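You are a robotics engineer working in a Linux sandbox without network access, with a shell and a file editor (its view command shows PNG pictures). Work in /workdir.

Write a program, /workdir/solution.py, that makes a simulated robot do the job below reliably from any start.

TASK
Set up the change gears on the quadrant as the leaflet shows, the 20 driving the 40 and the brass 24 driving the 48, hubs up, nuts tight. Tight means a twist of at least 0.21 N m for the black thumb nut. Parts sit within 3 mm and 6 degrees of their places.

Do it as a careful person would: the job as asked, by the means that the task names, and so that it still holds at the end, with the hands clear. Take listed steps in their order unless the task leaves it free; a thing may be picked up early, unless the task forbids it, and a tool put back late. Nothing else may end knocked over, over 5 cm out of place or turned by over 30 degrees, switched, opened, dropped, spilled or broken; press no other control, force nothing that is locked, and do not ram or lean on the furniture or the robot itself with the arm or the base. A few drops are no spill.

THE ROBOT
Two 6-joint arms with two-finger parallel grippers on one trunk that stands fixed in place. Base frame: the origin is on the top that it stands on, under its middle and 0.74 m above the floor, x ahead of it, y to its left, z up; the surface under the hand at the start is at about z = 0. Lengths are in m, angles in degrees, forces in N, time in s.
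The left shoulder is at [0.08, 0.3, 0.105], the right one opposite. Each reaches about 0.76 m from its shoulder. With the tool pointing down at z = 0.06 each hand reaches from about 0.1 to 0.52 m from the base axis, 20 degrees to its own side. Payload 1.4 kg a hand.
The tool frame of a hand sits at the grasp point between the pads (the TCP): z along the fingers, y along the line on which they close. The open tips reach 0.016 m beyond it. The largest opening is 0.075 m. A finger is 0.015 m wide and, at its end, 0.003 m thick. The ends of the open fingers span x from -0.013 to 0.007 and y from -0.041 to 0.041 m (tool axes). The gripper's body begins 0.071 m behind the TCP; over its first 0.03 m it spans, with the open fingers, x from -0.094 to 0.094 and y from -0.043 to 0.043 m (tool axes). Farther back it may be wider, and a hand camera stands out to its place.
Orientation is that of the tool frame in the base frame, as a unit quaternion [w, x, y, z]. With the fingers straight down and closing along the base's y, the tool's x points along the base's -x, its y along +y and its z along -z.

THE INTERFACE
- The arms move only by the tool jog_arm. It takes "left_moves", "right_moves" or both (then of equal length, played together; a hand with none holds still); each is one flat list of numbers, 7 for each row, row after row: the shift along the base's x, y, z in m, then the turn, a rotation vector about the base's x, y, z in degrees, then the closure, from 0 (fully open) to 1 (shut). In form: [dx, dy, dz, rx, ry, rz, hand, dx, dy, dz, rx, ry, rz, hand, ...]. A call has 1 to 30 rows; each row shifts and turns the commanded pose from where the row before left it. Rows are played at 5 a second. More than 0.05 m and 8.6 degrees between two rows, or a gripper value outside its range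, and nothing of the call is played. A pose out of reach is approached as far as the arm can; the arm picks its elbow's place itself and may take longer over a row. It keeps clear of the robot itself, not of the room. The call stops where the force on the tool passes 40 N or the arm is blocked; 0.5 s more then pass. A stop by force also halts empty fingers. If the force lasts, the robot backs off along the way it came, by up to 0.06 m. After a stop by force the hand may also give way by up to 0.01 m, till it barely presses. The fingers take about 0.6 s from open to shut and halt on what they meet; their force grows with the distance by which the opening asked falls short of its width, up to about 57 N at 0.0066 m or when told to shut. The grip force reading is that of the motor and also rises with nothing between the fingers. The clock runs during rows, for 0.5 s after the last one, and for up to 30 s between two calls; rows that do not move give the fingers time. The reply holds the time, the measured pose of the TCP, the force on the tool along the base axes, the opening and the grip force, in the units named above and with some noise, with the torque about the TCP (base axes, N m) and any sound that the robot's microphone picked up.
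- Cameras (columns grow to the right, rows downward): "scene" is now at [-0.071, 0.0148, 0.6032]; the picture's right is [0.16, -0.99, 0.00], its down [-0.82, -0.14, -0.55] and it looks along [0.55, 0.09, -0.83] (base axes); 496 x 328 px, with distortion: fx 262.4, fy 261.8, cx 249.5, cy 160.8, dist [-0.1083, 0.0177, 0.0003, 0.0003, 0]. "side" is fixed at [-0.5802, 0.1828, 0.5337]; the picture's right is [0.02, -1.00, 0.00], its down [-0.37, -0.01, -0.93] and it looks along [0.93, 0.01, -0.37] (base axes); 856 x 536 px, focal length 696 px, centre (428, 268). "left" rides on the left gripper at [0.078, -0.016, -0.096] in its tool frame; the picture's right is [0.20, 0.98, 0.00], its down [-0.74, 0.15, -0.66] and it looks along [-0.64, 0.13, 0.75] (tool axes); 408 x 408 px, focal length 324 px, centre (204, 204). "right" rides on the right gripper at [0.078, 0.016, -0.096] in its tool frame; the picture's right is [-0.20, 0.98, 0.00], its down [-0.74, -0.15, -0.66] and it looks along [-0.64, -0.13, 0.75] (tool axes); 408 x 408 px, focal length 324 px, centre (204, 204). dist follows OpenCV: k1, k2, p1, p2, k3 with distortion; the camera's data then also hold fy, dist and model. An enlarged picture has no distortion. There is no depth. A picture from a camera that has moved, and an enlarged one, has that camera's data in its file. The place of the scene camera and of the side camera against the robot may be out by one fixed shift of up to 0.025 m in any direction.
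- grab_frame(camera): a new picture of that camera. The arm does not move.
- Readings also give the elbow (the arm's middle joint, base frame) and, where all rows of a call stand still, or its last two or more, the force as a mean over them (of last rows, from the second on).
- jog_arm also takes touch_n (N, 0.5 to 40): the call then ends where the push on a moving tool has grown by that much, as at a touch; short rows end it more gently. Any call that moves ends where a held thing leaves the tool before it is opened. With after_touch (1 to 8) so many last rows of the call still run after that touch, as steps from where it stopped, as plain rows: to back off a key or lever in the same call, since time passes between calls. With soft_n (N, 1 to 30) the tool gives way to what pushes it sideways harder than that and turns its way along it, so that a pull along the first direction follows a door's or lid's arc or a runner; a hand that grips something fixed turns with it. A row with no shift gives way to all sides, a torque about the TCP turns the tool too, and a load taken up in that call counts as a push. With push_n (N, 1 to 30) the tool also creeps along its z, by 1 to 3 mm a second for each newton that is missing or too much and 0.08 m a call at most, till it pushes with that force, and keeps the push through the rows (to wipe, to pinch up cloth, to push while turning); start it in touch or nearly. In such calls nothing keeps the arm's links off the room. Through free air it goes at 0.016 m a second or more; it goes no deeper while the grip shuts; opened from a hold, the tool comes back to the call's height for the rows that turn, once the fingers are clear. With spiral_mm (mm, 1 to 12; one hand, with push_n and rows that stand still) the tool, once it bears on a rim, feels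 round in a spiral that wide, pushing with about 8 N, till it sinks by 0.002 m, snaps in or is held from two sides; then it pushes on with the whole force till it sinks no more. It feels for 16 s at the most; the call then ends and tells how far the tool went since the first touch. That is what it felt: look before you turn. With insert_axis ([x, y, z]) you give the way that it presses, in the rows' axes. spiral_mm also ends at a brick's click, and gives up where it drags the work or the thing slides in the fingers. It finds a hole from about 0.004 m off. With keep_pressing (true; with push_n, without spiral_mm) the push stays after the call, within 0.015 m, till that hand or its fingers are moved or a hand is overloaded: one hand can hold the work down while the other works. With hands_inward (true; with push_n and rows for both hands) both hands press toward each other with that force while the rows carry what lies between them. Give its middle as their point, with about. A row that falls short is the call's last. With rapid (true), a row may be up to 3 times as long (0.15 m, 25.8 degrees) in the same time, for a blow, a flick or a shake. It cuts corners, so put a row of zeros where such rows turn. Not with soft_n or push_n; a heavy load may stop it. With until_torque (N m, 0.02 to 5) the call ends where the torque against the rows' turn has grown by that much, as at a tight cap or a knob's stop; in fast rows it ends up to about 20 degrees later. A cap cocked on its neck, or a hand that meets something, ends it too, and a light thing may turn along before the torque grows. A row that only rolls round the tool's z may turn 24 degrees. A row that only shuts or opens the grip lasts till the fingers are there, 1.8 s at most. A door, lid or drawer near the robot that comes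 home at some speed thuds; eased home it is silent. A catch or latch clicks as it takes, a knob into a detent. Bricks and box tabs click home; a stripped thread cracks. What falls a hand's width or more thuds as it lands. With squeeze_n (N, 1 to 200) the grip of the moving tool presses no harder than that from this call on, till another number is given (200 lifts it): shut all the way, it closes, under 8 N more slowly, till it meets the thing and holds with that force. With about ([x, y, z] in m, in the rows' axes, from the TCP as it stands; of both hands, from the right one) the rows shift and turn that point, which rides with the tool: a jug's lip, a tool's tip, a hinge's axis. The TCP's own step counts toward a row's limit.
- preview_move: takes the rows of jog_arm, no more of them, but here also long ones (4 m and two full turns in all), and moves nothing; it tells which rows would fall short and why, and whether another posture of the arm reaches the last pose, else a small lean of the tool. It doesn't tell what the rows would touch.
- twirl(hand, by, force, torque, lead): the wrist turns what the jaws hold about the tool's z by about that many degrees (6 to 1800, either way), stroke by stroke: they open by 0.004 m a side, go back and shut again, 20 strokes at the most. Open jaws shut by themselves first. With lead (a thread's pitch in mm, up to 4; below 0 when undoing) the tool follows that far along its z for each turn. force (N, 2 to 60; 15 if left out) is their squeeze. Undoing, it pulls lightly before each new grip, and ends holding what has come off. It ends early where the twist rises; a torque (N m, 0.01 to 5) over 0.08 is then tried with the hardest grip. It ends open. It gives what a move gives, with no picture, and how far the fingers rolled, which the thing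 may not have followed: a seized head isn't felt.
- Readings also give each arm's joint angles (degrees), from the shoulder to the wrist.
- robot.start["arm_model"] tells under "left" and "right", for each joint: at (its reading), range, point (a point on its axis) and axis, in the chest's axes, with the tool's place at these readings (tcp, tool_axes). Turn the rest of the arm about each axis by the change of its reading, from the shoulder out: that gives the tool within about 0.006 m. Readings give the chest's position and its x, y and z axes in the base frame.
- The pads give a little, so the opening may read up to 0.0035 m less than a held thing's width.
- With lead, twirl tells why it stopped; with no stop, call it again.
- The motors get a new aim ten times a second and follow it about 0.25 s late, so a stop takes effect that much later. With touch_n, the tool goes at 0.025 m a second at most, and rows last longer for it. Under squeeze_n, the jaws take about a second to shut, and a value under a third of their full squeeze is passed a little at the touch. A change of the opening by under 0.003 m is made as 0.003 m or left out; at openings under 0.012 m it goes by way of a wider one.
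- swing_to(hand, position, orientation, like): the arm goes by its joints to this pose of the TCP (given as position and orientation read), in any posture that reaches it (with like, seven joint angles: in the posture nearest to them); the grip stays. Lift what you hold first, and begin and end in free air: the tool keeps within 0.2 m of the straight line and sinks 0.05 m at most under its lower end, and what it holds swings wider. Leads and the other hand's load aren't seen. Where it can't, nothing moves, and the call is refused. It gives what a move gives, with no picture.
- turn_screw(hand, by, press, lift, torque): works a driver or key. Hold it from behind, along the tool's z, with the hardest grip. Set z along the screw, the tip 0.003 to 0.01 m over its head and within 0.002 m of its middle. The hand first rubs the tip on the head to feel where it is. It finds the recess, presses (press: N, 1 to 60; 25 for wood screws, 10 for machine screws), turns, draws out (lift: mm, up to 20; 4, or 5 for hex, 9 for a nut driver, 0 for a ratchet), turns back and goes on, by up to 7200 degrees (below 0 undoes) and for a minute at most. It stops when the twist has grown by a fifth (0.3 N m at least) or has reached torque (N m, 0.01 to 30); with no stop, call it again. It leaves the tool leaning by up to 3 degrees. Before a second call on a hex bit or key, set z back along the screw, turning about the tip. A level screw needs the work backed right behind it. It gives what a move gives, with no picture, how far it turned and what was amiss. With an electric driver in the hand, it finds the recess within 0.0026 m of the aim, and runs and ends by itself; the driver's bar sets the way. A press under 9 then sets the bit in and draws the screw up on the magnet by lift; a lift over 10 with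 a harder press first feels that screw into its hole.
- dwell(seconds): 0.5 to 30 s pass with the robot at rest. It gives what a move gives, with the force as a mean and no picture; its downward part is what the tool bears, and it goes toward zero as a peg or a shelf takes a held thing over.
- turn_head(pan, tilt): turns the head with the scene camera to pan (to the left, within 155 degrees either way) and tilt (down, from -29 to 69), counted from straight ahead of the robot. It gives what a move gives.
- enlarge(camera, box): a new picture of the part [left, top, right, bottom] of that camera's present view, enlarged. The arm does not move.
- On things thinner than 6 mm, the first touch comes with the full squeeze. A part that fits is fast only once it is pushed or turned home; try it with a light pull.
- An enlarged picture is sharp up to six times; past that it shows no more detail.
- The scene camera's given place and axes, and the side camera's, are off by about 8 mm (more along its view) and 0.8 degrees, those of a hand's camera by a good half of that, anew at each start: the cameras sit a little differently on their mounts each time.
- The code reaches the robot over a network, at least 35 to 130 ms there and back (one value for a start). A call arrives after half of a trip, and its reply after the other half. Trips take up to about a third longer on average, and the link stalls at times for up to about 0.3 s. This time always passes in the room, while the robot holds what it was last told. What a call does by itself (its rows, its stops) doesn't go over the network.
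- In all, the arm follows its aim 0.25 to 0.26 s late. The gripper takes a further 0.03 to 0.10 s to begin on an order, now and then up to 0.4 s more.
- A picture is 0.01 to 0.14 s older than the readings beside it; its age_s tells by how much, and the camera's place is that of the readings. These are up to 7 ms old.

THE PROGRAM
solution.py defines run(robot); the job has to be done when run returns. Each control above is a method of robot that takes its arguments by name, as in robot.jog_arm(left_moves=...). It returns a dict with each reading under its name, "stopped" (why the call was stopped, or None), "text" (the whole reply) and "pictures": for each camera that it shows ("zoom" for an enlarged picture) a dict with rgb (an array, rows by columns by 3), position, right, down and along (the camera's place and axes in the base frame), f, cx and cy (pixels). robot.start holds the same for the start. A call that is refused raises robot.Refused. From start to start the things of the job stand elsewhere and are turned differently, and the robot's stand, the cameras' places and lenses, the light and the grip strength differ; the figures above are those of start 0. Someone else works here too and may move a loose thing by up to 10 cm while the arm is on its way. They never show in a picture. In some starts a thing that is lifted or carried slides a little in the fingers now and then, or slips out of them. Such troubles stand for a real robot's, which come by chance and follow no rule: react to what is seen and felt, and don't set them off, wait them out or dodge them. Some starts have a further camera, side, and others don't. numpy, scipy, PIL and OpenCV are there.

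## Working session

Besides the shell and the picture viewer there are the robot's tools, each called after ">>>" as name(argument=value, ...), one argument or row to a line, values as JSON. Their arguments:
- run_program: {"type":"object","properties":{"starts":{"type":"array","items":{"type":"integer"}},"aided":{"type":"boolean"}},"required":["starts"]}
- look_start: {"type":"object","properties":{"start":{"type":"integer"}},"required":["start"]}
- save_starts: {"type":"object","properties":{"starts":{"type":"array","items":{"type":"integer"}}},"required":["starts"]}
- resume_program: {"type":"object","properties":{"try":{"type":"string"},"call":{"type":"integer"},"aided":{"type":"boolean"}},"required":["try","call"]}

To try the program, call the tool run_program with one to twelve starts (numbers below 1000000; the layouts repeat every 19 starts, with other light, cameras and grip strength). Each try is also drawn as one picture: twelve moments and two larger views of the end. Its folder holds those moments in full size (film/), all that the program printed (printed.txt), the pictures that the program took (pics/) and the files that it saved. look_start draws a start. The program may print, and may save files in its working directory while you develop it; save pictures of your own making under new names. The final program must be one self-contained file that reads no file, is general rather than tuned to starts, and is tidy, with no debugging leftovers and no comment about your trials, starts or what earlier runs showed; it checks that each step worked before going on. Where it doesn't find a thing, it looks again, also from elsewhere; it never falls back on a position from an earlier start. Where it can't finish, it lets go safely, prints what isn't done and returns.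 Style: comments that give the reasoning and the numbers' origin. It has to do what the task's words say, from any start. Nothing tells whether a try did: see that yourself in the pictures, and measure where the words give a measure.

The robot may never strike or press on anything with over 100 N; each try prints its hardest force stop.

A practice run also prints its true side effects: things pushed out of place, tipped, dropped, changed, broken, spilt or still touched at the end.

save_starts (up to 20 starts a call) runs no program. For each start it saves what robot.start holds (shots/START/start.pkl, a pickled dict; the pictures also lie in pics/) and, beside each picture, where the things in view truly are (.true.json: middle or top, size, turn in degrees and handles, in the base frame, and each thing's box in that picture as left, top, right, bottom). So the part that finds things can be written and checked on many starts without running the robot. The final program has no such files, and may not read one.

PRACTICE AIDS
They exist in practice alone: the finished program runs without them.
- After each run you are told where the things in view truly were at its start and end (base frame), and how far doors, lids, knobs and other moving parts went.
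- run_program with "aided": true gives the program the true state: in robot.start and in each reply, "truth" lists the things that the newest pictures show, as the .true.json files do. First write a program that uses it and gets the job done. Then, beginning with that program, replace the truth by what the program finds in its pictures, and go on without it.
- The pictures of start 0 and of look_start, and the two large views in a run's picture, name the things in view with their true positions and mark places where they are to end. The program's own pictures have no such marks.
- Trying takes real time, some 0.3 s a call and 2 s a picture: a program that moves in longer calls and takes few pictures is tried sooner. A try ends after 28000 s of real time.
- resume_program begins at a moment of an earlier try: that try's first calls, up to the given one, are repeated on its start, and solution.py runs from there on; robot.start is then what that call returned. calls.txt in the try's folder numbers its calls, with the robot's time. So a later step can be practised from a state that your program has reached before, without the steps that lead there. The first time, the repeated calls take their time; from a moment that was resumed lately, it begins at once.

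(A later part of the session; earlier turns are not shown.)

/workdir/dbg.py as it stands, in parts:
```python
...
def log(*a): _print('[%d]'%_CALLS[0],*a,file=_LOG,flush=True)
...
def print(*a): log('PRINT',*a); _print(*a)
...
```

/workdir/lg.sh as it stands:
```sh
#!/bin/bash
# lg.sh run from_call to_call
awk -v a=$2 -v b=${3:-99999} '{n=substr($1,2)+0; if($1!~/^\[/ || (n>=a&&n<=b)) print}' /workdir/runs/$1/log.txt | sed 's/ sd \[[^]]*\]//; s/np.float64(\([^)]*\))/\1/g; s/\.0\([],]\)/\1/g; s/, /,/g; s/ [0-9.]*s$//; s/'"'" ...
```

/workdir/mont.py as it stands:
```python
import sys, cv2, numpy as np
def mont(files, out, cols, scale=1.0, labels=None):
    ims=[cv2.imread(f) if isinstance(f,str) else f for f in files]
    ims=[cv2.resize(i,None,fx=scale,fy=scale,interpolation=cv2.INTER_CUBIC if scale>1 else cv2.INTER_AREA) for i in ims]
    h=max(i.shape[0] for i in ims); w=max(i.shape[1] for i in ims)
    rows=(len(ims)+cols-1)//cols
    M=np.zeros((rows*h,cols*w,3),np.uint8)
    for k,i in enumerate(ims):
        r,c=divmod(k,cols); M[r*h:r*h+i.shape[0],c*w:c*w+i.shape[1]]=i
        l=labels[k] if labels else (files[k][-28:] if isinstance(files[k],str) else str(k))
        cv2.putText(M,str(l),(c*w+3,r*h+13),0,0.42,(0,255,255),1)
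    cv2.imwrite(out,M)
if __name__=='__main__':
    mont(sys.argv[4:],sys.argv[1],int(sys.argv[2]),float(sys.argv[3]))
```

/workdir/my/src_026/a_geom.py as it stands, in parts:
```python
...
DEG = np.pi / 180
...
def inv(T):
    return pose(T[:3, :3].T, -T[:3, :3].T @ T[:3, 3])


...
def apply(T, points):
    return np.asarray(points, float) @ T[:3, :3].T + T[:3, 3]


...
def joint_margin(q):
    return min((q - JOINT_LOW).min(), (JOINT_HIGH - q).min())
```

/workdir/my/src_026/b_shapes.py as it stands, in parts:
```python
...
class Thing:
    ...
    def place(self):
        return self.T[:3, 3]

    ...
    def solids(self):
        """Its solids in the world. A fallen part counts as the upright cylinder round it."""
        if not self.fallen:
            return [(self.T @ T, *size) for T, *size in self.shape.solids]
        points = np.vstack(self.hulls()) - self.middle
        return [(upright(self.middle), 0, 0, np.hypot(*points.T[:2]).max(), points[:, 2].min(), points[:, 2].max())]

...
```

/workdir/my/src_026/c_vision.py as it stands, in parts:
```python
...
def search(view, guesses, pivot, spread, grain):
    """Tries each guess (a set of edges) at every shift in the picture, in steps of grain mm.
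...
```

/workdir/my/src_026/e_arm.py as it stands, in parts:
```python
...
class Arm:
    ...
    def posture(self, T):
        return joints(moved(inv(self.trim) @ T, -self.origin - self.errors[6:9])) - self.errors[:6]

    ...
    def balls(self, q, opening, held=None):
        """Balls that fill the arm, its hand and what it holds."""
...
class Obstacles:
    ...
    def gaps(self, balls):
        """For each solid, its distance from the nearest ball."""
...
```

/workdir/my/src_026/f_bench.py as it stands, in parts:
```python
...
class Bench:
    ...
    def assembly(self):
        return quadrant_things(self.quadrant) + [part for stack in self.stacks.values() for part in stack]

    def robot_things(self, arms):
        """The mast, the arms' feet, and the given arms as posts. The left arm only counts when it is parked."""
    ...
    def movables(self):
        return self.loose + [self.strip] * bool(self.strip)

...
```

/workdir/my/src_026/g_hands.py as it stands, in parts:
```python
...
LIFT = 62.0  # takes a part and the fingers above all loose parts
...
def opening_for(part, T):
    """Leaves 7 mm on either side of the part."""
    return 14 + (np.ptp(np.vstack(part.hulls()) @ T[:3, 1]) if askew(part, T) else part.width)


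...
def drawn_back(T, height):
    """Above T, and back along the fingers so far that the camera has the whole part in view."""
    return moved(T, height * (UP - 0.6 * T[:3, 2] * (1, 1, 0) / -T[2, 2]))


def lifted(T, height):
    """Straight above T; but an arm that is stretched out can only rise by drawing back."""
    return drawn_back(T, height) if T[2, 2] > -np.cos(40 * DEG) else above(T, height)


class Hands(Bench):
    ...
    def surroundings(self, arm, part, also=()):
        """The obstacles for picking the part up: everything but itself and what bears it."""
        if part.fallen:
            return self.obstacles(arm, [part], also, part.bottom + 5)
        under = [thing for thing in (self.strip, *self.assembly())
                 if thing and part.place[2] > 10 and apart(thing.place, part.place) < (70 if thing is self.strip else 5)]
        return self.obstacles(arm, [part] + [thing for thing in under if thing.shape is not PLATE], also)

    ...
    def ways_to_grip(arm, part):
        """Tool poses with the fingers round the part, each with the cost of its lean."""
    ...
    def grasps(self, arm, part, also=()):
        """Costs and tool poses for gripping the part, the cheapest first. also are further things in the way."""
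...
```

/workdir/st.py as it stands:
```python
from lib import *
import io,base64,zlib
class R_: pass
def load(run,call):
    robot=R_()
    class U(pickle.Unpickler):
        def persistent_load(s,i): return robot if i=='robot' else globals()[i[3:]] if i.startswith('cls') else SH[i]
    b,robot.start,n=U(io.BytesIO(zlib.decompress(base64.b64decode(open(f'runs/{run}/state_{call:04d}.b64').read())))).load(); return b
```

>>> run_program(
  starts=[190,193,196,199,202,205],
  aided=true,
)

```text
start 190: the program ran to its end; ended at 1332 s after 703 calls; force stops 0; side effects: none; picture: runs/026_start190/film.png
truly, at the start (base frame, m): keyed bush middle [0.324, 0.422, 0.022], turned -97.0 degrees; gear washer middle [0.242, -0.023, 0.023], turned -142.0 degrees; keyed bush middle [0.4, 0.309, 0.022], turned 38.0 degrees; gear washer middle [0.204, -0.053, 0.023], turned -142.0 degrees; keyed bush middle [0.333, 0.273, 0.022], turned 61.0 degrees; gear washer middle [0.167, -0.083, 0.023], turned -142.0 degrees; twenty tooth gear middle [0.574, 0.445, 0.01], turned 73.0 degrees; forty tooth gear middle [0.496, 0.365, 0.01], turned 119.0 degrees; twenty-four tooth gear middle [0.517, 0.132, 0.01], turned 42.0 degrees; forty-eight tooth gear middle [0.325, -0.085, 0.01], turned -126.0 degrees; red gear spacer middle [0.179, -0.182, 0.01], turned -141.0 degrees; red gear spacer middle [0.449, 0.045, 0.01], turned -76.0 degrees; black thumb nut middle [0.287, 0.034, 0.009], turned 21.0 degrees; black thumb nut middle [0.395, -0.002, 0.009], turned -144.0 degrees; black thumb nut middle [0.252, -0.162, 0.009], turned 41.0 degrees; peg strip middle [0.204, -0.053, 0.012], turned -142.0 degrees
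truly, at the end (base frame, m): keyed bush middle [0.328, 0.102, 0.056], turned 156.0 degrees; gear washer middle [0.421, 0.193, 0.081], turned -66.0 degrees; keyed bush middle [0.368, 0.163, 0.056], turned 137.0 degrees; gear washer middle [0.307, 0.12, 0.076], turned -20.0 degrees; keyed bush middle [0.42, 0.193, 0.056], turned 145.0 degrees; gear washer middle [0.167, -0.083, 0.023], turned -141.0 degrees; twenty tooth gear middle [0.421, 0.193, 0.048], turned 146.0 degrees; forty tooth gear middle [0.368, 0.163, 0.048], turned 138.0 degrees; twenty-four tooth gear middle [0.368, 0.163, 0.068], turned 138.0 degrees; forty-eight tooth gear middle [0.328, 0.102, 0.068], turned 155.0 degrees; red gear spacer middle [0.421, 0.193, 0.068], turned 144.0 degrees; red gear spacer middle [0.328, 0.101, 0.048], turned 156.0 degrees; black thumb nut middle [0.287, 0.034, 0.009], turned 21.0 degrees; black thumb nut middle [0.395, -0.002, 0.009], turned -144.0 degrees; black thumb nut middle [0.252, -0.162, 0.009], turned 41.0 degrees; peg strip middle [0.204, -0.053, 0.012], turned -141.0 degrees
Trouble: the fingers did not get hold of the bush
Trouble: the bush is not where it was
Trouble: injected slip
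Trouble: the washer needs the other hand
Trouble: neither hand can get at the washer
Trouble: neither hand can get at the washer
Trouble: neither hand can get at the washer
Trouble: neither hand can get at the washer
Trouble: neither hand can get at the washer
Trouble: neither hand can get at the washer
Trouble: neither hand can get at the washer
Trouble: neither hand can get at the washer
Trouble: neither hand can get at the washer
Trouble: neither hand can get at the washer
Trouble: neither hand can get at the washer
Trouble: neither hand can get at the washer
Trouble: neither hand can get at the washer
Stopped: 15 attempts at one step failed
Not done: washer on stud B, washer on stud C, nut on stud A, nut on stud B, nut on stud C

start 193: the program ran to its end; ended at 2502 s after 1183 calls; force stops 0; side effects: none; picture: runs/026_start193/film.png
truly, at the start (base frame, m): keyed bush middle [0.473, 0.496, 0.022], turned 160.0 degrees; gear washer middle [0.317, 0.069, 0.023], turned -138.0 degrees; keyed bush middle [0.459, 0.358, 0.022], turned 55.0 degrees; gear washer middle [0.281, 0.037, 0.023], turned -138.0 degrees; keyed bush middle [0.617, 0.23, 0.022], turned -178.0 degrees; gear washer middle [0.246, 0.005, 0.023], turned -138.0 degrees; twenty tooth gear middle [0.28, 0.388, 0.01], turned 43.0 degrees; forty tooth gear middle [0.667, 0.462, 0.01], turned -76.0 degrees; twenty-four tooth gear middle [0.534, 0.16, 0.01], turned 7.0 degrees; forty-eight tooth gear middle [0.345, -0.055, 0.01], turned -129.0 degrees; red gear spacer middle [0.278, 0.168, 0.01], turned -67.0 degrees; red gear spacer middle [0.253, -0.248, 0.01], turned -137.0 degrees; black thumb nut middle [0.332, 0.271, 0.009], turned -129.0 degrees; black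 thumb nut middle [0.082, -0.042, 0.009], turned 137.0 degrees; black thumb nut middle [0.151, 0.17, 0.009], turned 10.0 degrees; peg strip middle [0.281, 0.037, 0.012], turned -138.0 degrees
truly, at the end (base frame, m): keyed bush middle [0.363, 0.137, 0.056], turned 139.0 degrees; gear washer middle [0.456, 0.229, 0.081], turned -33.0 degrees; keyed bush middle [0.456, 0.228, 0.056], turned 157.0 degrees; gear washer middle [0.404, 0.198, 0.081], turned 142.0 degrees; keyed bush middle [0.403, 0.198, 0.056], turned 149.0 degrees; gear washer middle [0.363, 0.137, 0.081], turned -176.0 degrees; twenty tooth gear middle [0.455, 0.228, 0.048], turned 157.0 degrees; forty tooth gear middle [0.403, 0.198, 0.048], turned 150.0 degrees; twenty-four tooth gear middle [0.403, 0.198, 0.068], turned 150.0 degrees; forty-eight tooth gear middle [0.363, 0.137, 0.068], turned 142.0 degrees; red gear spacer middle [0.363, 0.137, 0.048], turned 140.0 degrees; red gear spacer middle [0.456, 0.229, 0.068], turned 158.0 degrees; black thumb nut middle [0.36, 0.173, 0.078], turned -54.0 degrees; black thumb nut middle [0.082, -0.042, 0.009], turned 137.0 degrees; black thumb nut middle [0.151, 0.17, 0.009], turned 10.0 degrees; peg strip middle [0.281, 0.037, 0.012], turned -138.0 degrees
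Trouble: injected slip
Trouble: injected slip
Trouble: injected slip
Trouble: the nut is not where it was
Trouble: neither hand can get at the nut
Trouble: neither hand can get at the nut
Trouble: neither hand can get at the nut
Trouble: neither hand can get at the nut
Trouble: neither hand can get at the nut
Trouble: neither hand can get at the nut
Trouble: neither hand can get at the nut
Trouble: neither hand can get at the nut
Trouble: neither hand can get at the nut
Trouble: neither hand can get at the nut
Trouble: neither hand can get at the nut
Trouble: neither hand can get at the nut
Trouble: neither hand can get at the nut
Stopped: 15 attempts at one step failed
Not done: nut on stud A, nut on stud B, nut on stud C

start 196: the program ran to its end; ended at 1483 s after 768 calls; force stops 0; side effects: none; picture: runs/026_start196/film.png
truly, at the start (base frame, m): keyed bush middle [0.33, 0.271, 0.022], turned -42.0 degrees; gear washer middle [0.25, 0.004, 0.023], turned -132.0 degrees; keyed bush middle [0.511, 0.29, 0.022], turned 158.0 degrees; gear washer middle [0.218, -0.031, 0.023], turned -132.0 degrees; keyed bush middle [0.607, 0.235, 0.022], turned 24.0 degrees; gear washer middle [0.186, -0.067, 0.023], turned -132.0 degrees; forty tooth gear middle [0.234, 0.246, 0.01], turned -65.0 degrees; twenty-four tooth gear middle [0.526, 0.094, 0.01], turned -32.0 degrees; forty-eight tooth gear middle [0.379, -0.019, 0.01], turned 115.0 degrees; red gear spacer middle [0.343, -0.199, 0.01], turned -23.0 degrees; red gear spacer middle [0.257, -0.097, 0.01], turned 84.0 degrees; black thumb nut middle [0.16, 0.029, 0.009], turned -13.0 degrees; black thumb nut middle [0.195, 0.111, 0.009], turned -5.0 degrees; black thumb nut middle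 [0.289, 0.159, 0.009], turned -113.0 degrees; peg strip middle [0.218, -0.031, 0.012], turned -132.0 degrees; thirty-two tooth gear middle [0.721, 0.311, 0.01], turned -132.0 degrees
truly, at the end (base frame, m): keyed bush middle [0.455, 0.228, 0.056], turned -178.0 degrees; gear washer middle [0.455, 0.228, 0.081], turned -57.0 degrees; gear washer middle [0.403, 0.198, 0.081], turned -12.0 degrees; keyed bush middle [0.363, 0.137, 0.056], turned 138.0 degrees; gear washer middle [0.411, 0.169, 0.073], turned -88.0 degrees; twenty tooth gear middle [0.456, 0.228, 0.048], turned -179.0 degrees; forty tooth gear middle [0.403, 0.198, 0.048], turned 147.0 degrees; twenty-four tooth gear middle [0.403, 0.198, 0.068], turned 149.0 degrees; forty-eight tooth gear middle [0.363, 0.137, 0.068], turned 142.0 degrees; red gear spacer middle [0.456, 0.228, 0.068], turned -178.0 degrees; red gear spacer middle [0.363, 0.137, 0.048], turned 140.0 degrees; black thumb nut middle [0.16, 0.029, 0.009], turned -13.0 degrees; black thumb nut middle [0.195, 0.111, 0.009], turned -5.0 degrees; black thumb nut middle [0.289, 0.159, 0.009], turned -113.0 degrees; peg strip middle [0.217, -0.031, 0.012], turned -133.0 degrees; gear leaflet middle [0.6, -0.059, 0.133], turned -135.0 degrees
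Trouble: the 40-tooth gear is not where it was
Trouble: injected slip
Trouble: neither hand can get at the washer
Trouble: neither hand can get at the washer
Trouble: neither hand can get at the washer
Trouble: neither hand can get at the washer
Trouble: neither hand can get at the washer
Trouble: neither hand can get at the washer
Trouble: neither hand can get at the washer
Trouble: neither hand can get at the washer
Trouble: neither hand can get at the washer
Trouble: neither hand can get at the washer
Trouble: neither hand can get at the washer
Trouble: neither hand can get at the washer
Trouble: neither hand can get at the washer
Trouble: neither hand can get at the washer
Stopped: 15 attempts at one step failed
Not done: washer on stud C, nut on stud A, nut on stud B, nut on stud C

start 199: the program ran to its end; ended at 3510 s after 1553 calls; force stops 0; side effects: none; picture: runs/026_start199/film.png
truly, at the start (base frame, m): keyed bush middle [0.402, 0.192, 0.022], turned 120.0 degrees; gear washer middle [0.13, 0.142, 0.023], turned -150.0 degrees; keyed bush middle [0.569, 0.51, 0.022], turned 8.0 degrees; gear washer middle [0.089, 0.117, 0.023], turned -150.0 degrees; keyed bush middle [0.416, 0.368, 0.022], turned 108.0 degrees; gear washer middle [0.048, 0.093, 0.023], turned -150.0 degrees; twenty tooth gear middle [0.235, 0.198, 0.01], turned -152.0 degrees; forty tooth gear middle [0.5, 0.316, 0.01], turned 95.0 degrees; twenty-four tooth gear middle [0.362, 0.452, 0.01], turned -75.0 degrees; forty-eight tooth gear middle [0.276, 0.02, 0.01], turned -128.0 degrees; red gear spacer middle [0.102, -0.131, 0.01], turned -73.0 degrees; red gear spacer middle [0.128, -0.07, 0.01], turned -119.0 degrees; black thumb nut middle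 [0.337, 0.363, 0.01], turned 100.0 degrees; black thumb nut middle [0.204, 0.283, 0.009], turned 168.0 degrees; black thumb nut middle [0.185, 0.06, 0.009], turned 160.0 degrees; gear leaflet middle [0.581, 0.07, 0.133], turned -135.0 degrees
truly, at the end (base frame, m): keyed bush middle [0.385, 0.299, 0.056], turned 177.0 degrees; gear washer middle [0.385, 0.299, 0.081], turned -66.0 degrees; keyed bush middle [0.293, 0.208, 0.056], turned 141.0 degrees; gear washer middle [0.333, 0.269, 0.081], turned 85.0 degrees; keyed bush middle [0.333, 0.269, 0.056], turned 170.0 degrees; gear washer middle [0.293, 0.208, 0.081], turned -135.0 degrees; twenty tooth gear middle [0.385, 0.299, 0.048], turned 177.0 degrees; forty tooth gear middle [0.333, 0.269, 0.048], turned 168.0 degrees; twenty-four tooth gear middle [0.332, 0.269, 0.068], turned 170.0 degrees; forty-eight tooth gear middle [0.293, 0.208, 0.068], turned 139.0 degrees; red gear spacer middle [0.385, 0.299, 0.068], turned 177.0 degrees; red gear spacer middle [0.293, 0.208, 0.048], turned 140.0 degrees; black thumb nut middle [0.385, 0.299, 0.093], turned -89.0 degrees; black thumb nut middle [0.332, 0.269, 0.093], turned -49.0 degrees; black thumb nut middle [0.292, 0.176, 0.081], turned -61.0 degrees; gear leaflet middle [0.603, 0.058, 0.133], turned -130.0 degrees
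Trouble: injected slip
Trouble: injected slip
Trouble: injected slip
Trouble: injected slip
Trouble: injected slip
Trouble: neither hand can get at the nut
Trouble: neither hand can get at the nut
Trouble: neither hand can get at the nut
Trouble: neither hand can get at the nut
Trouble: neither hand can get at the nut
Trouble: neither hand can get at the nut
Trouble: neither hand can get at the nut
Trouble: neither hand can get at the nut
Trouble: neither hand can get at the nut
Trouble: neither hand can get at the nut
Trouble: neither hand can get at the nut
Trouble: neither hand can get at the nut
Trouble: neither hand can get at the nut
Trouble: neither hand can get at the nut
Stopped: 15 attempts at one step failed
Not done: nut on stud C

start 202: the program ran to its end; ended at 1662 s after 845 calls; force stops 0; side effects: none; picture: runs/026_start202/film.png
truly, at the start (base frame, m): keyed bush middle [0.519, 0.306, 0.022], turned -153.0 degrees; gear washer middle [0.169, 0.114, 0.023], turned -115.0 degrees; keyed bush middle [0.672, 0.221, 0.022], turned 17.0 degrees; gear washer middle [0.149, 0.07, 0.023], turned -115.0 degrees; keyed bush middle [0.395, 0.394, 0.022], turned -108.0 degrees; gear washer middle [0.128, 0.027, 0.023], turned -115.0 degrees; twenty tooth gear middle [0.707, 0.45, 0.01], turned -124.0 degrees; forty tooth gear middle [0.243, 0.393, 0.01], turned -143.0 degrees; twenty-four tooth gear middle [0.569, 0.22, 0.01], turned -71.0 degrees; forty-eight tooth gear middle [0.447, 0.027, 0.01], turned -135.0 degrees; red gear spacer middle [0.243, -0.032, 0.01], turned -136.0 degrees; red gear spacer middle [0.221, -0.099, 0.01], turned 133.0 degrees; black thumb nut middle [0.302, 0.248, 0.009], turned 1.0 degrees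; black thumb nut middle [0.151, -0.092, 0.009], turned 112.0 degrees; black thumb nut middle [0.298, -0.062, 0.009], turned 123.0 degrees; thirty-two tooth gear middle [0.721, 0.311, 0.01], turned -132.0 degrees
truly, at the end (base frame, m): keyed bush middle [0.456, 0.228, 0.056], turned -175.0 degrees; gear washer middle [0.456, 0.228, 0.081], turned -71.0 degrees; keyed bush middle [0.363, 0.137, 0.056], turned 151.0 degrees; gear washer middle [0.403, 0.198, 0.081], turned -10.0 degrees; keyed bush middle [0.403, 0.198, 0.056], turned 179.0 degrees; gear washer middle [0.337, 0.147, 0.076], turned -73.0 degrees; twenty tooth gear middle [0.456, 0.228, 0.048], turned -173.0 degrees; forty tooth gear middle [0.403, 0.197, 0.048], turned -179.0 degrees; twenty-four tooth gear middle [0.403, 0.198, 0.068], turned 178.0 degrees; forty-eight tooth gear middle [0.363, 0.137, 0.068], turned 150.0 degrees; red gear spacer middle [0.363, 0.137, 0.048], turned 149.0 degrees; red gear spacer middle [0.456, 0.228, 0.068], turned -176.0 degrees; black thumb nut middle [0.302, 0.248, 0.009], turned 1.0 degrees; black thumb nut middle [0.151, -0.092, 0.009], turned 112.0 degrees; black thumb nut middle [0.298, -0.062, 0.009], turned 123.0 degrees; gear leaflet middle [0.621, -0.027, 0.133], turned -135.0 degrees
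Trouble: the left arm stopped in row 30 (left hand): the arm was blocked (hand on something outside); the commanded pose is now the measured one
Trouble: the 20-tooth gear is not where it was
Trouble: injected slip
Trouble: injected slip
Trouble: the washer needs the other hand
Trouble: neither hand can get at the washer
Trouble: neither hand can get at the washer
Trouble: neither hand can get at the washer
Trouble: neither hand can get at the washer
Trouble: neither hand can get at the washer
Trouble: neither hand can get at the washer
Trouble: neither hand can get at the washer
Trouble: neither hand can get at the washer
Trouble: neither hand can get at the washer
Trouble: neither hand can get at the washer
Trouble: neither hand can get at the washer
Trouble: neither hand can get at the washer
Trouble: neither hand can get at the washer
Stopped: 15 attempts at one step failed
Not done: washer on stud C, nut on stud A, nut on stud B, nut on stud C

start 205: the program ran to its end; ended at 11951 s after 3804 calls; force stops 0; side effects: gt nut2 on the floor; picture: runs/026_start205/film.png
truly, at the start (base frame, m): keyed bush middle [0.477, 0.47, 0.022], turned 77.0 degrees; gear washer middle [0.164, 0.105, 0.023], turned -121.0 degrees; keyed bush middle [0.441, 0.304, 0.022], turned 108.0 degrees; gear washer middle [0.139, 0.064, 0.023], turned -121.0 degrees; keyed bush middle [0.326, 0.547, 0.022], turned 141.0 degrees; gear washer middle [0.114, 0.023, 0.023], turned -121.0 degrees; twenty tooth gear middle [0.663, 0.497, 0.01], turned 36.0 degrees; forty tooth gear middle [0.539, 0.61, 0.01], turned 156.0 degrees; twenty-four tooth gear middle [0.321, 0.381, 0.01], turned -61.0 degrees; forty-eight tooth gear middle [0.296, -0.025, 0.01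], turned -43.0 degrees; red gear spacer middle [0.227, -0.138, 0.01], turned 162.0 degrees; red gear spacer middle [0.144, -0.116, 0.01], turned -75.0 degrees; black thumb nut middle [0.44, 0.112, 0.009], turned 131.0 degrees; black thumb nut middle [0.289, 0.125, 0.009], turned -120.0 degrees; black thumb nut middle [0.282, 0.303, 0.009], turned 168.0 degrees; thirty-two tooth gear middle [0.686, 0.346, 0.01], turned -132.0 degrees
truly, at the end (base frame, m): keyed bush middle [0.368, 0.234, 0.056], turned 131.0 degrees; gear washer middle [0.42, 0.264, 0.081], turned -62.0 degrees; keyed bush middle [0.42, 0.263, 0.056], turned 104.0 degrees; gear washer middle [0.368, 0.234, 0.081], turned -32.0 degrees; keyed bush middle [0.328, 0.173, 0.056], turned 143.0 degrees; gear washer middle [0.328, 0.173, 0.081], turned -2.0 degrees; twenty tooth gear middle [0.421, 0.263, 0.048], turned 104.0 degrees; forty tooth gear middle [0.368, 0.234, 0.048], turned 132.0 degrees; twenty-four tooth gear middle [0.368, 0.233, 0.068], turned 132.0 degrees; forty-eight tooth gear middle [0.328, 0.173, 0.068], turned 143.0 degrees; red gear spacer middle [0.329, 0.172, 0.048], turned 144.0 degrees; red gear spacer middle [0.42, 0.264, 0.068], turned 106.0 degrees; black thumb nut middle [0.42, 0.264, 0.093], turned -151.0 degrees; black thumb nut middle [0.368, 0.233, 0.093], turned 44.0 degrees; black thumb nut middle [-0.441, 3.888, -0.726], turned 129.0 degrees; gear leaflet middle [0.575, -0.009, 0.133], turned -134.0 degrees
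Trouble: injected slip
Trouble: injected slip
Trouble: the washer is not where it was
Trouble: injected slip
Trouble: no nut was found
Trouble: the left arm has no clear way
Trouble: the nut is not where it was
Trouble: the left arm has no clear way
Trouble: the left arm has no clear way
Trouble: the left arm has no clear way
Trouble: the left arm has no clear way
Trouble: the left arm has no clear way
Trouble: the left arm has no clear way
Trouble: the left arm has no clear way
Trouble: the left arm has no clear way
Trouble: the left arm has no clear way
Trouble: the left arm has no clear way
Trouble: the nut is not where it was
Trouble: the left arm has no clear way
Stopped: 15 attempts at one step failed
Not done: nut on stud C
```

```bash
cd /workdir; for s in 190 193 196 199 202; do grep "measure_fallen -> (True\|INJECT" runs/026_start$s/log.txt | tail -2 | sed 's/np.float64(\([^)]*\))/\1/g; s/\.0\([],]\)/\1/g; s/, /,/g; s/'"'"'//g' | sed 's/true,.*(\(\[[^(]*\))\])$/true \1/' | cut -c1-200; done; cat > t36.py <<'E'
from st import *
def last(run): return load(run,max(int(f[-8:-4]) for f in glob.glob(f'runs/{run}/state_*')))
if __name__=='__main__':
  for s in (190,193,196,199,202):
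    b=last(f'026_start{s}'); arm=b.left; p=[t for t in b.loose if t.fallen][0]
    things=[t for t in b.assembly()+b.furniture+b.movables()+b.robot_things([b.right]) if t is not p]
    names=[f'{t.shape.name}{np.round(t.place[2])}/{k}' for t in things for k,_ in enumerate(t.solids())]
    ob=b.surroundings(arm,p); out=[]
    print(s,p.shape.name,apply(inv(b.quadrant),p.middle).round(),'tilt',round(np.arccos(p.T[2,2])/DEG),'bottom',round(p.bottom),len(b.grasps(arm,p)))
    for c,T in b.ways_to_grip(arm,p):
        P=[T, lifted(T, 25), lifted(T, LIFT), drawn_back(T, LIFT)]; Q=[arm.posture(x) for x in P]
        if min(joint_margin(q) for q in Q)<2.5*DEG: continue
        g=ob.gaps(np.vstack([arm.balls(q,opening_for(p,T)) for q in Q])); out.append((round(g.min(),1),names[g.argmin()],round(c,1),round(np.arccos(-T[2,2])/DEG)))
    print('  ',len(out),sorted(out,reverse=True)[:5])
E
python3 t36.py 2>&1 | sed 's/np.float64(\([^)]*\))/\1/g'
```

```text
[680] measure_fallen -> (True,washer,[276,118,77],tilt,161,bottom,70,True,true [307,120,76],20
[685] measure_fallen -> (True,washer,[457,-105,7],tilt,18,bottom,0,True,true [307,120,76],20
[1107] measure_fallen -> (True,nut,[377,187,79],tilt,0,bottom,70,True,true [360,173,78],0
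[1134] measure_fallen -> (True,nut,[429,263,22],tilt,62,bottom,9,True,true [360,173,78],0
[713] INJECT washer [402,192,112] quadrant [-8,-24,77]
[751] measure_fallen -> (True,washer,[405,190,62],tilt,48,bottom,50,True,true [411,169,73],48
[1456] INJECT nut [294,172,113] quadrant [-79,-57,78]
[1536] measure_fallen -> (True,nut,[340,311,22],tilt,61,bottom,9,True,true [292,176,81],47
[822] measure_fallen -> (True,washer,[347,142,77],tilt,160,bottom,70,True,true [337,147,76],20
[827] measure_fallen -> (True,washer,[657,119,22],tilt,24,bottom,14,True,true [337,147,76],20
190 washer [ -30. -290.  -28.] tilt 18 bottom 0 0
   0 []
193 nut [-52.   1.  44.] tilt 0 bottom 70 73
   130 [(14.3, 'washer79.0/0', 2.1, 25), (13.7, 'washer79.0/1', 2.9, 35), (13.1, 'washer79.0/0', 1.4, 16), (12.7, 'washer79.0/0', 2.1, 25), (12.4, 'washer79.0/0', 1.4, 16)]
196 washer [ -7. -29.  27.] tilt 48 bottom 50 0
   130 [(-7.9, '24-tooth gear59.0/0', 22.1, 16), (-8.4, '24-tooth gear59.0/0', 21.4, 8), (-8.6, '48-tooth gear59.0/0', 23.8, 8), (-9.0, '48-tooth gear59.0/0', 29.1, 50), (-9.0, '48-tooth gear59.0/0', 28.6, 44)]
199 nut [ 30.  41. -13.] tilt 61 bottom 9 0
   164 [(0.8, 'plate35.0/4', 27.2, 16), (0.5, 'plate35.0/4', 28.0, 25), (0.4, 'plate35.0/4', 28.8, 35), (-1.1, '40-tooth gear39.0/0', 26.3, 16), (-1.3, '40-tooth gear39.0/0', 27.0, 25)]
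202 washer [ 174. -186.  -13.] tilt 24 bottom 14 0
   0 []
```

```bash
cd /workdir && cat > best.py <<'E'
import sys,re,glob
from mont import mont
fs=[];ls=[]
for a in sys.argv[1:]:
    run,c=a.split(':'); L=[(float(m[2]),int(m[1])) for l in open(f'runs/{run}/log.txt') if l.startswith(f'[{c}]') and (m:=re.search(r' v(\d+) \S+ share ([0-9.]+)',l))]
    s,n=max(L); fs.append(glob.glob(f'runs/{run}/v{n:03d}_*')[0]); ls.append(f'{a} v{n} {s}')
mont(fs,'my/m.png',4,0.5,ls)
E
python3 best.py 026_start190:680 026_start190:685 026_start193:1107 026_start193:1134 026_start196:751 026_start199:1536 026_start202:822 026_start202:827; W=160 ./lg.sh 026_start193 1108 1114 | grep -v share; W=160 ./lg.sh 026_start190 680 686 | grep -v share
```

```text
[1110] take_stock -> [(nut,173,184.0),(32-,745,327.0),(nut*,377,187.0)]
[1111]   ongears [(0.68,[380,189,79]),(0.63,[385,205,64])]
[680] measure_fallen -> (True,washer,[276,118,77],tilt,161,bottom,70,True,true,[([421,193,81],0),([307,120,76],20)])
[680] ===== washer B t 1258.8
[680] plan -> (washer,[275.6,118.5,79.2],2,False,left,direct,False,q,[-35,-25,145,13,-0,-1],pitch,50,lean,-149)
[684]   ongears [(0.67,[286,65,82]),(0.65,[304,64,82])]
[685] measure_fallen -> (True,washer,[457,-105,7],tilt,18,bottom,0,True,true,[([421,193,81],0),([307,120,76],20)])
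[685] examine -> (trim,[0,0,7.5])
[685] plan -> None
[685] PRINT Trouble: the washer needs the other hand
[685] free_hand (left,[235.7,145.9,156.4],None,41.9)
[686] free_hand -> left
[686] ===== washer B t 1289.4
[686] plan -> None
[686] drag TROUBLE neither hand can get at the washer
[686] PRINT Trouble: neither hand can get at the washer
[686] free_hand (left,[235.6,145.9,156],None,55.9)
```

View /workdir/my/m.png

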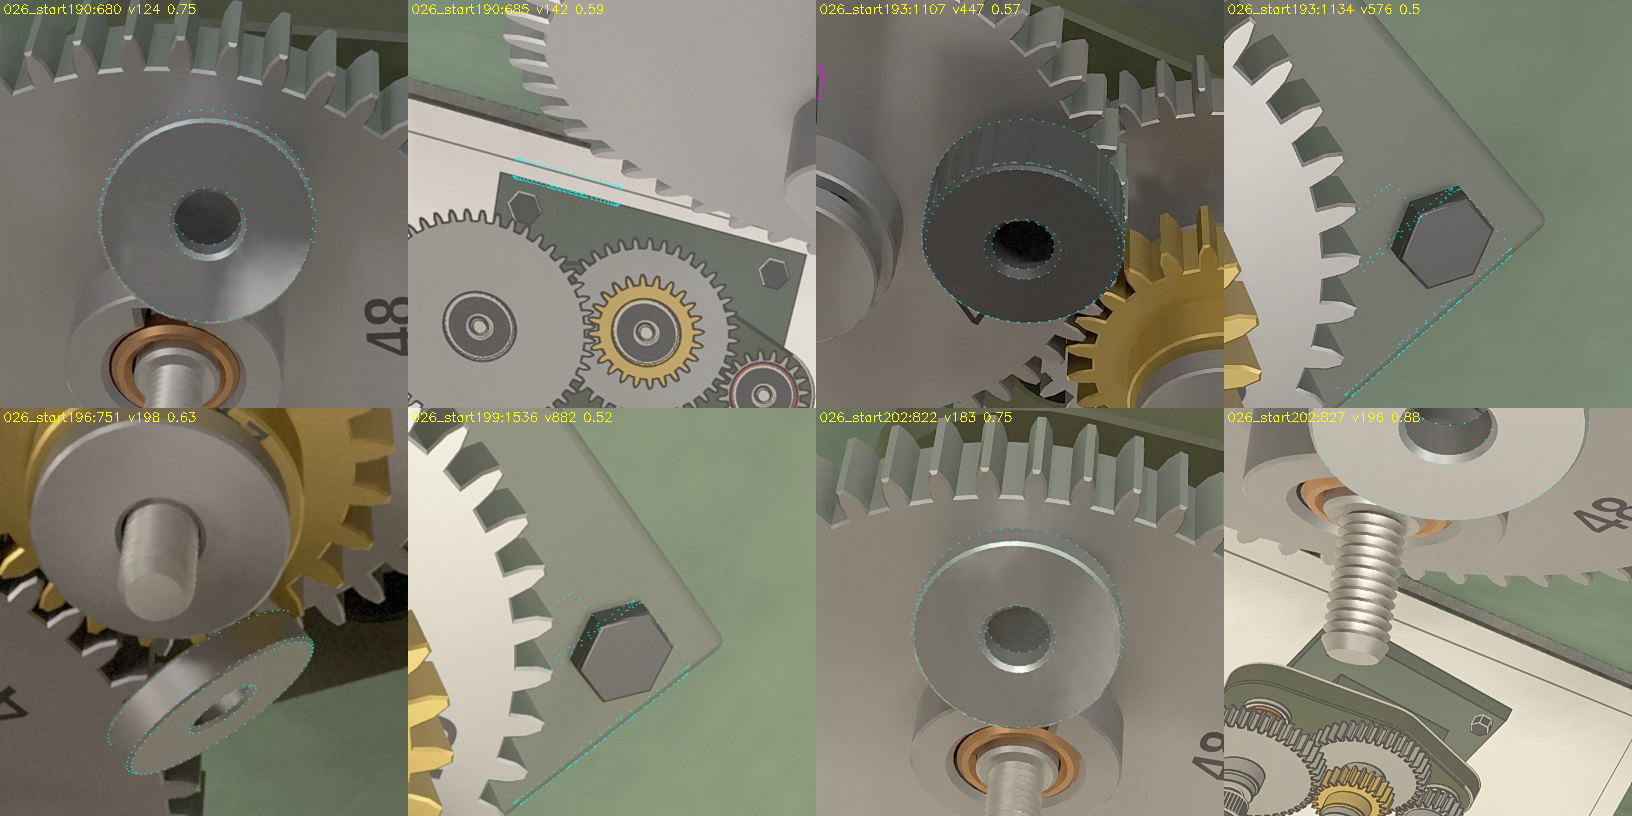

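```bash
cd /workdir && n=$(grep -m1 STOPPED runs/026_start202/log.txt | tr -d '[]' | cut -d' ' -f1); W=170 ./lg.sh 026_start202 $((n-22)) $((n+12)) | grep -v "share\|key" ; echo; n=$(grep -m1 "no clear way" runs/026_start205/log.txt | tr -d '[]' | cut -d' ' -f1);  W=170 ./lg.sh 026_start205 $((n-12)) $((n+2)) | grep -v "share\|key"; grep -c STOPPED runs/026_start199/log.txt; grep -h "leaflet" runs/026_start199/printed.txt | head -3 | cut -c1-200; python3 - <<'E'
import json,glob
for f in glob.glob('/workdir/shots/9/pics/*scene*.true.json'):
    print([t for t in json.load(open(f)) if 'leaf' in t['name']])
E
```

```text
[236] inspect -> (C,-0,[152])
[236] ===== 20-tooth gear A t 442.8
[240] inspect -> (A,0,[-174.4])
[240] plan -> None
[245] examine -> (trim,[4.4,-0.3,-3.1])
[253] press_down -> (depth 16.0 left 9.7,[721.2,445.5,28.9],[-0.9,0.5,0.5])
[258] STOPPED jog_arm stopped in row 30 (left hand): the arm was blocked (hand on something outside); the commanded pose is now the measured one
[258] drag TROUBLE the left arm stopped in row 30 (left hand): the arm was blocked (hand on something outside); the commanded pose is now the measured one
[258] PRINT Trouble: the left arm stopped in row 30 (left hand): the arm was blocked (hand on something outside); the commanded pose is now the measured one
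[258] free_hand (left,[678.5,428.6,32.4],None,0.4)
[260] free_hand -> left
[260] ===== 20-tooth gear A t 524.4
[265] inspect -> (A,-0.2,[-174.4])
[265] plan -> None
[270] measure_fallen -> (False,20-tooth gear,[721,447,10],tilt,0,bottom,0,False,true,[])

[1624] take_stock -> [(32-,687,378.0)]
[1624] survey -> ((-25,62),[[455,-241,9],[679,384,9],[-74,45,9]])
[1629] take_stock -> [(32-,687,378.0)]
[1630]   ongears [(0.56,[659,374,25]),(0.43,[677,355,21])]
[1632] measure_fallen -> (False,nut,[679,384,18],tilt,0,bottom,9,False,true,[([420,264,93],0),([368,233,93],0),([-441,3888,-726],90)])
[1633] PRINT Trouble: the left arm has no clear way
[1633] free_hand (left,[584.7,377.4,97.7],None,74.89999999999999)
[1634] free_hand -> left
2Traceback (most recent call last):
  File "<stdin>", line 3, in <module>
TypeError: string indices must be integers, not 'str'
```

```bash
cd /workdir && ls runs/026_start199/film | head -20; ls runs/026_start199/pics | grep -c true; python3 - <<'E'
import json,glob,os
prev=None
for f in sorted(glob.glob('/workdir/runs/026_start199/pics/*true.json'),key=lambda f:int(os.path.basename(f).split('_')[0])):
    d=json.load(open(f)); d=d if isinstance(d,list) else d['things']
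    for t in d:
        if 'leaf' in t['name'] and (t['centre'],t['yaw'])!=prev: prev=(t['centre'],t['yaw']); print(os.path.basename(f),prev)
E
grep "=====\|INJECT\|survey" runs/026_start199/log.txt | tr -d "'" | cut -c1-60 | awk '!s[$3$4]++ || /INJ|surv/' | tr '\n' ';' | cut -c1-1800
```

```text
00_0s.png
01_97s.png
02_158s.png
03_313s.png
04_616s.png
05_852s.png
06_1176s.png
07_1455s.png
08_1988s.png
09_2717s.png
10_3015s.png
11_3510s.png
0
[43] ===== bush A t 99.1;[90] ===== bush B t 179.6;[142] ===== bush C t 275.7;[244] ===== 20-tooth gear A t 468.4;[294] ===== spacer C t 564.5;[349] ===== 40-tooth gear B t 675.5;[405] ===== spacer A t 790.2;[456] ===== 24-tooth gear B t 899.3;[510] ===== 48-tooth gear C t 989.3;[565] ===== washer A t 1088.1;[582] INJECT washer [322.0, 186.0, 112.0] quadrant [-48.0, -;[605] survey -> ((12, 57), [[502.0, -139.0, 2.0], [386.0, -1;[758] ===== washer B t 1538.2;[780] INJECT washer [360.0, 261.0, 112.0] quadrant [22.0, -1;[803] survey -> ((12, 57), [[287.0, -115.0, 3.0], [502.0, -1;[921] ===== washer C t 1926.0;[960] ===== nut A t 2005.6;[977] INJECT nut [271.0, 200.0, 113.0] quadrant [-85.0, -22.;[1000] survey -> ((12, 57), []);[1240] ===== nut B t 2699.7;[1255] INJECT nut [261.0, 203.0, 113.0] quadrant [-92.0, -13;[1278] survey -> ((12, 57), [[493.0, -134.0, 9.0], [380.0, -;[1440] ===== nut C t 3143.2;[1456] INJECT nut [294.0, 172.0, 113.0] quadrant [-79.0, -57;[1479] survey -> ((12, 57), [[493.0, -134.0, 9.0], [658.0, 3;
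```

View /workdir/runs/026_start199/film.png

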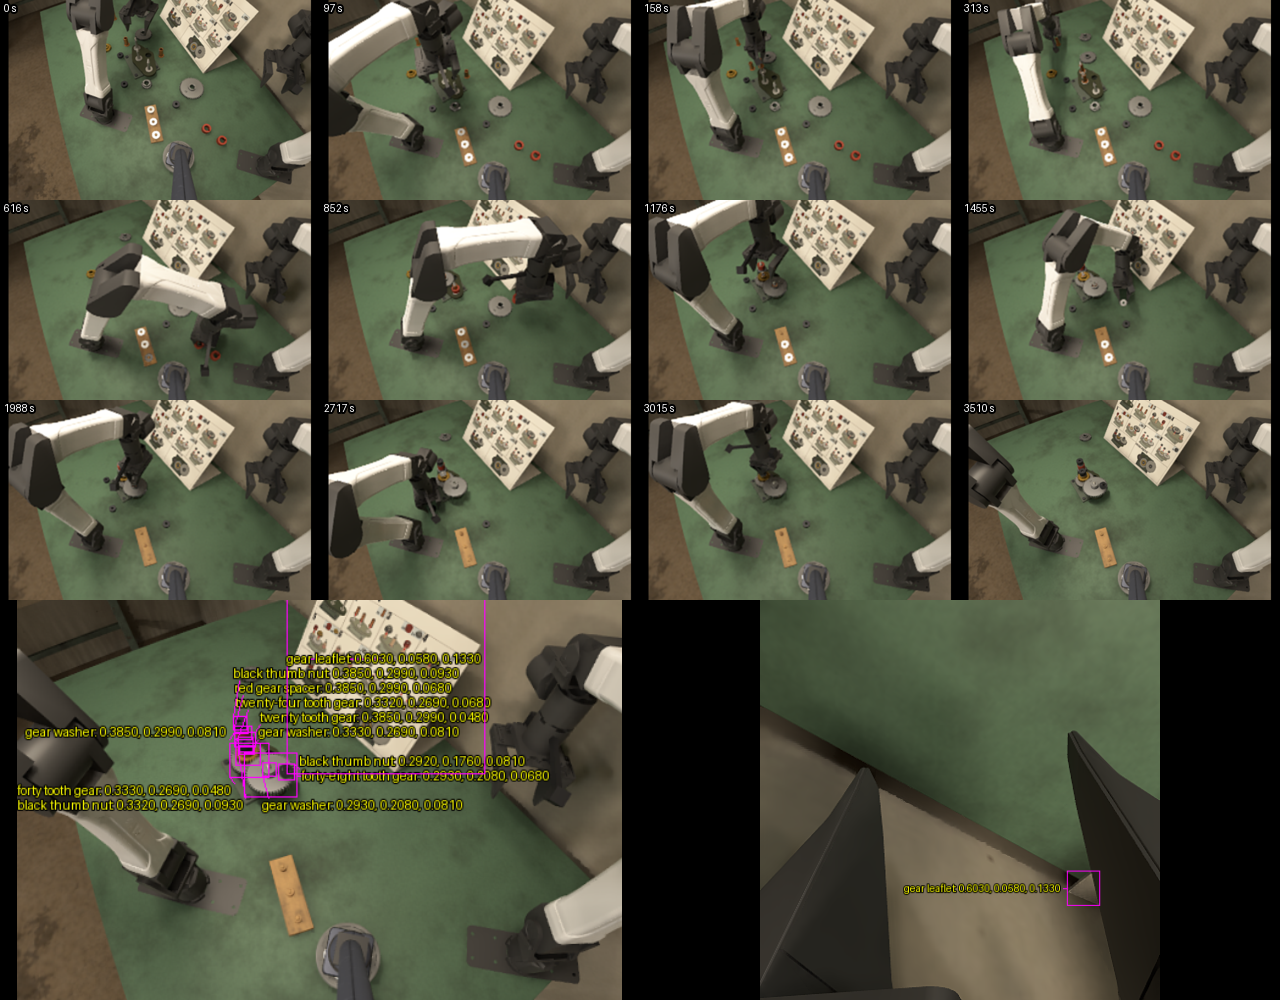

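```bash
cd /workdir && W=150 ./lg.sh 026_start199 600 735 | grep -v "share\|key\|ongears\|take_stock\|press_down\|guarded" | sed 's/,true,.*//' | head -24; python3 mont.py my/m.png 3 0.8 runs/026_start199/film/0[678]_*.png
```

```text
[605] survey -> ((12,57),[[502,-139,2],[386,-19,2]])
[615] measure_fallen -> (False,washer,[323,186,22],tilt,0,bottom,20,False
[620] measure_fallen -> (True,washer,[320,185,73],tilt,179,bottom,70,True
[620] ===== washer A t 1208.0
[620] plan -> (washer,[320.4,184.6,75.1],0,False,left,direct,False,q,[-22,-29,143,22,2,1],pitch,44,lean,-136)
[625] measure_fallen -> (True,washer,[320,185,73],tilt,180,bottom,70,True
[625] examine -> (trim,[0,0,-0.8])
[625] plan -> (washer,[320.2,185.4,75],0,False,left,direct,False,q,[-27,-29,143,23,-9,-11],pitch,44,lean,-136)
[635] take -> (opening,27,held,[2.8,-0.1,10.4],tilt,135.7)
[635] relay (left,washer)
[654] put_down -> ([294.6,65.8,14.5],-68,tilt,98,np.True_)
[654] plan -> (washer,[294.6,65.8,14.5],-68,False,left,direct,False,q,[-43,14,111,53,17,82],pitch,16,lean,-82)
[659] measure_fallen -> (True,washer,[300,65,14],tilt,91,bottom,0,True
[659] examine -> (trim,[0,0,-4.5])
[659] plan -> (washer,[298.3,63.4,14.1],-36,False,left,direct,False,q,[-43,15,110,54,17,82],pitch,16,lean,-75)
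[668] take -> (opening,27,held,[-2.8,-0.1,7.9],tilt,74.8)
[668] relay (left,washer)
[687] put_down -> ([297.3,62.9,14.1],45,tilt,91,np.True_)
[687] plan -> (washer,[297.3,62.9,14.1],45,False,left,direct,False,q,[-44,-11,147,-0,1,0],pitch,44,lean,-47)
[691] measure_fallen -> (True,washer,[295,66,14],tilt,91,bottom,0,True
[691] examine -> (trim,[0,0,-3.2])
[691] plan -> (washer,[297.2,63.8,14],46,False,left,direct,False,q,[-44,-11,148,-1,2,0],pitch,44,lean,-47)
[702] take -> (opening,27,held,[-2,-0.2,9.1],tilt,44.6)
[702] relay (left,washer)
```

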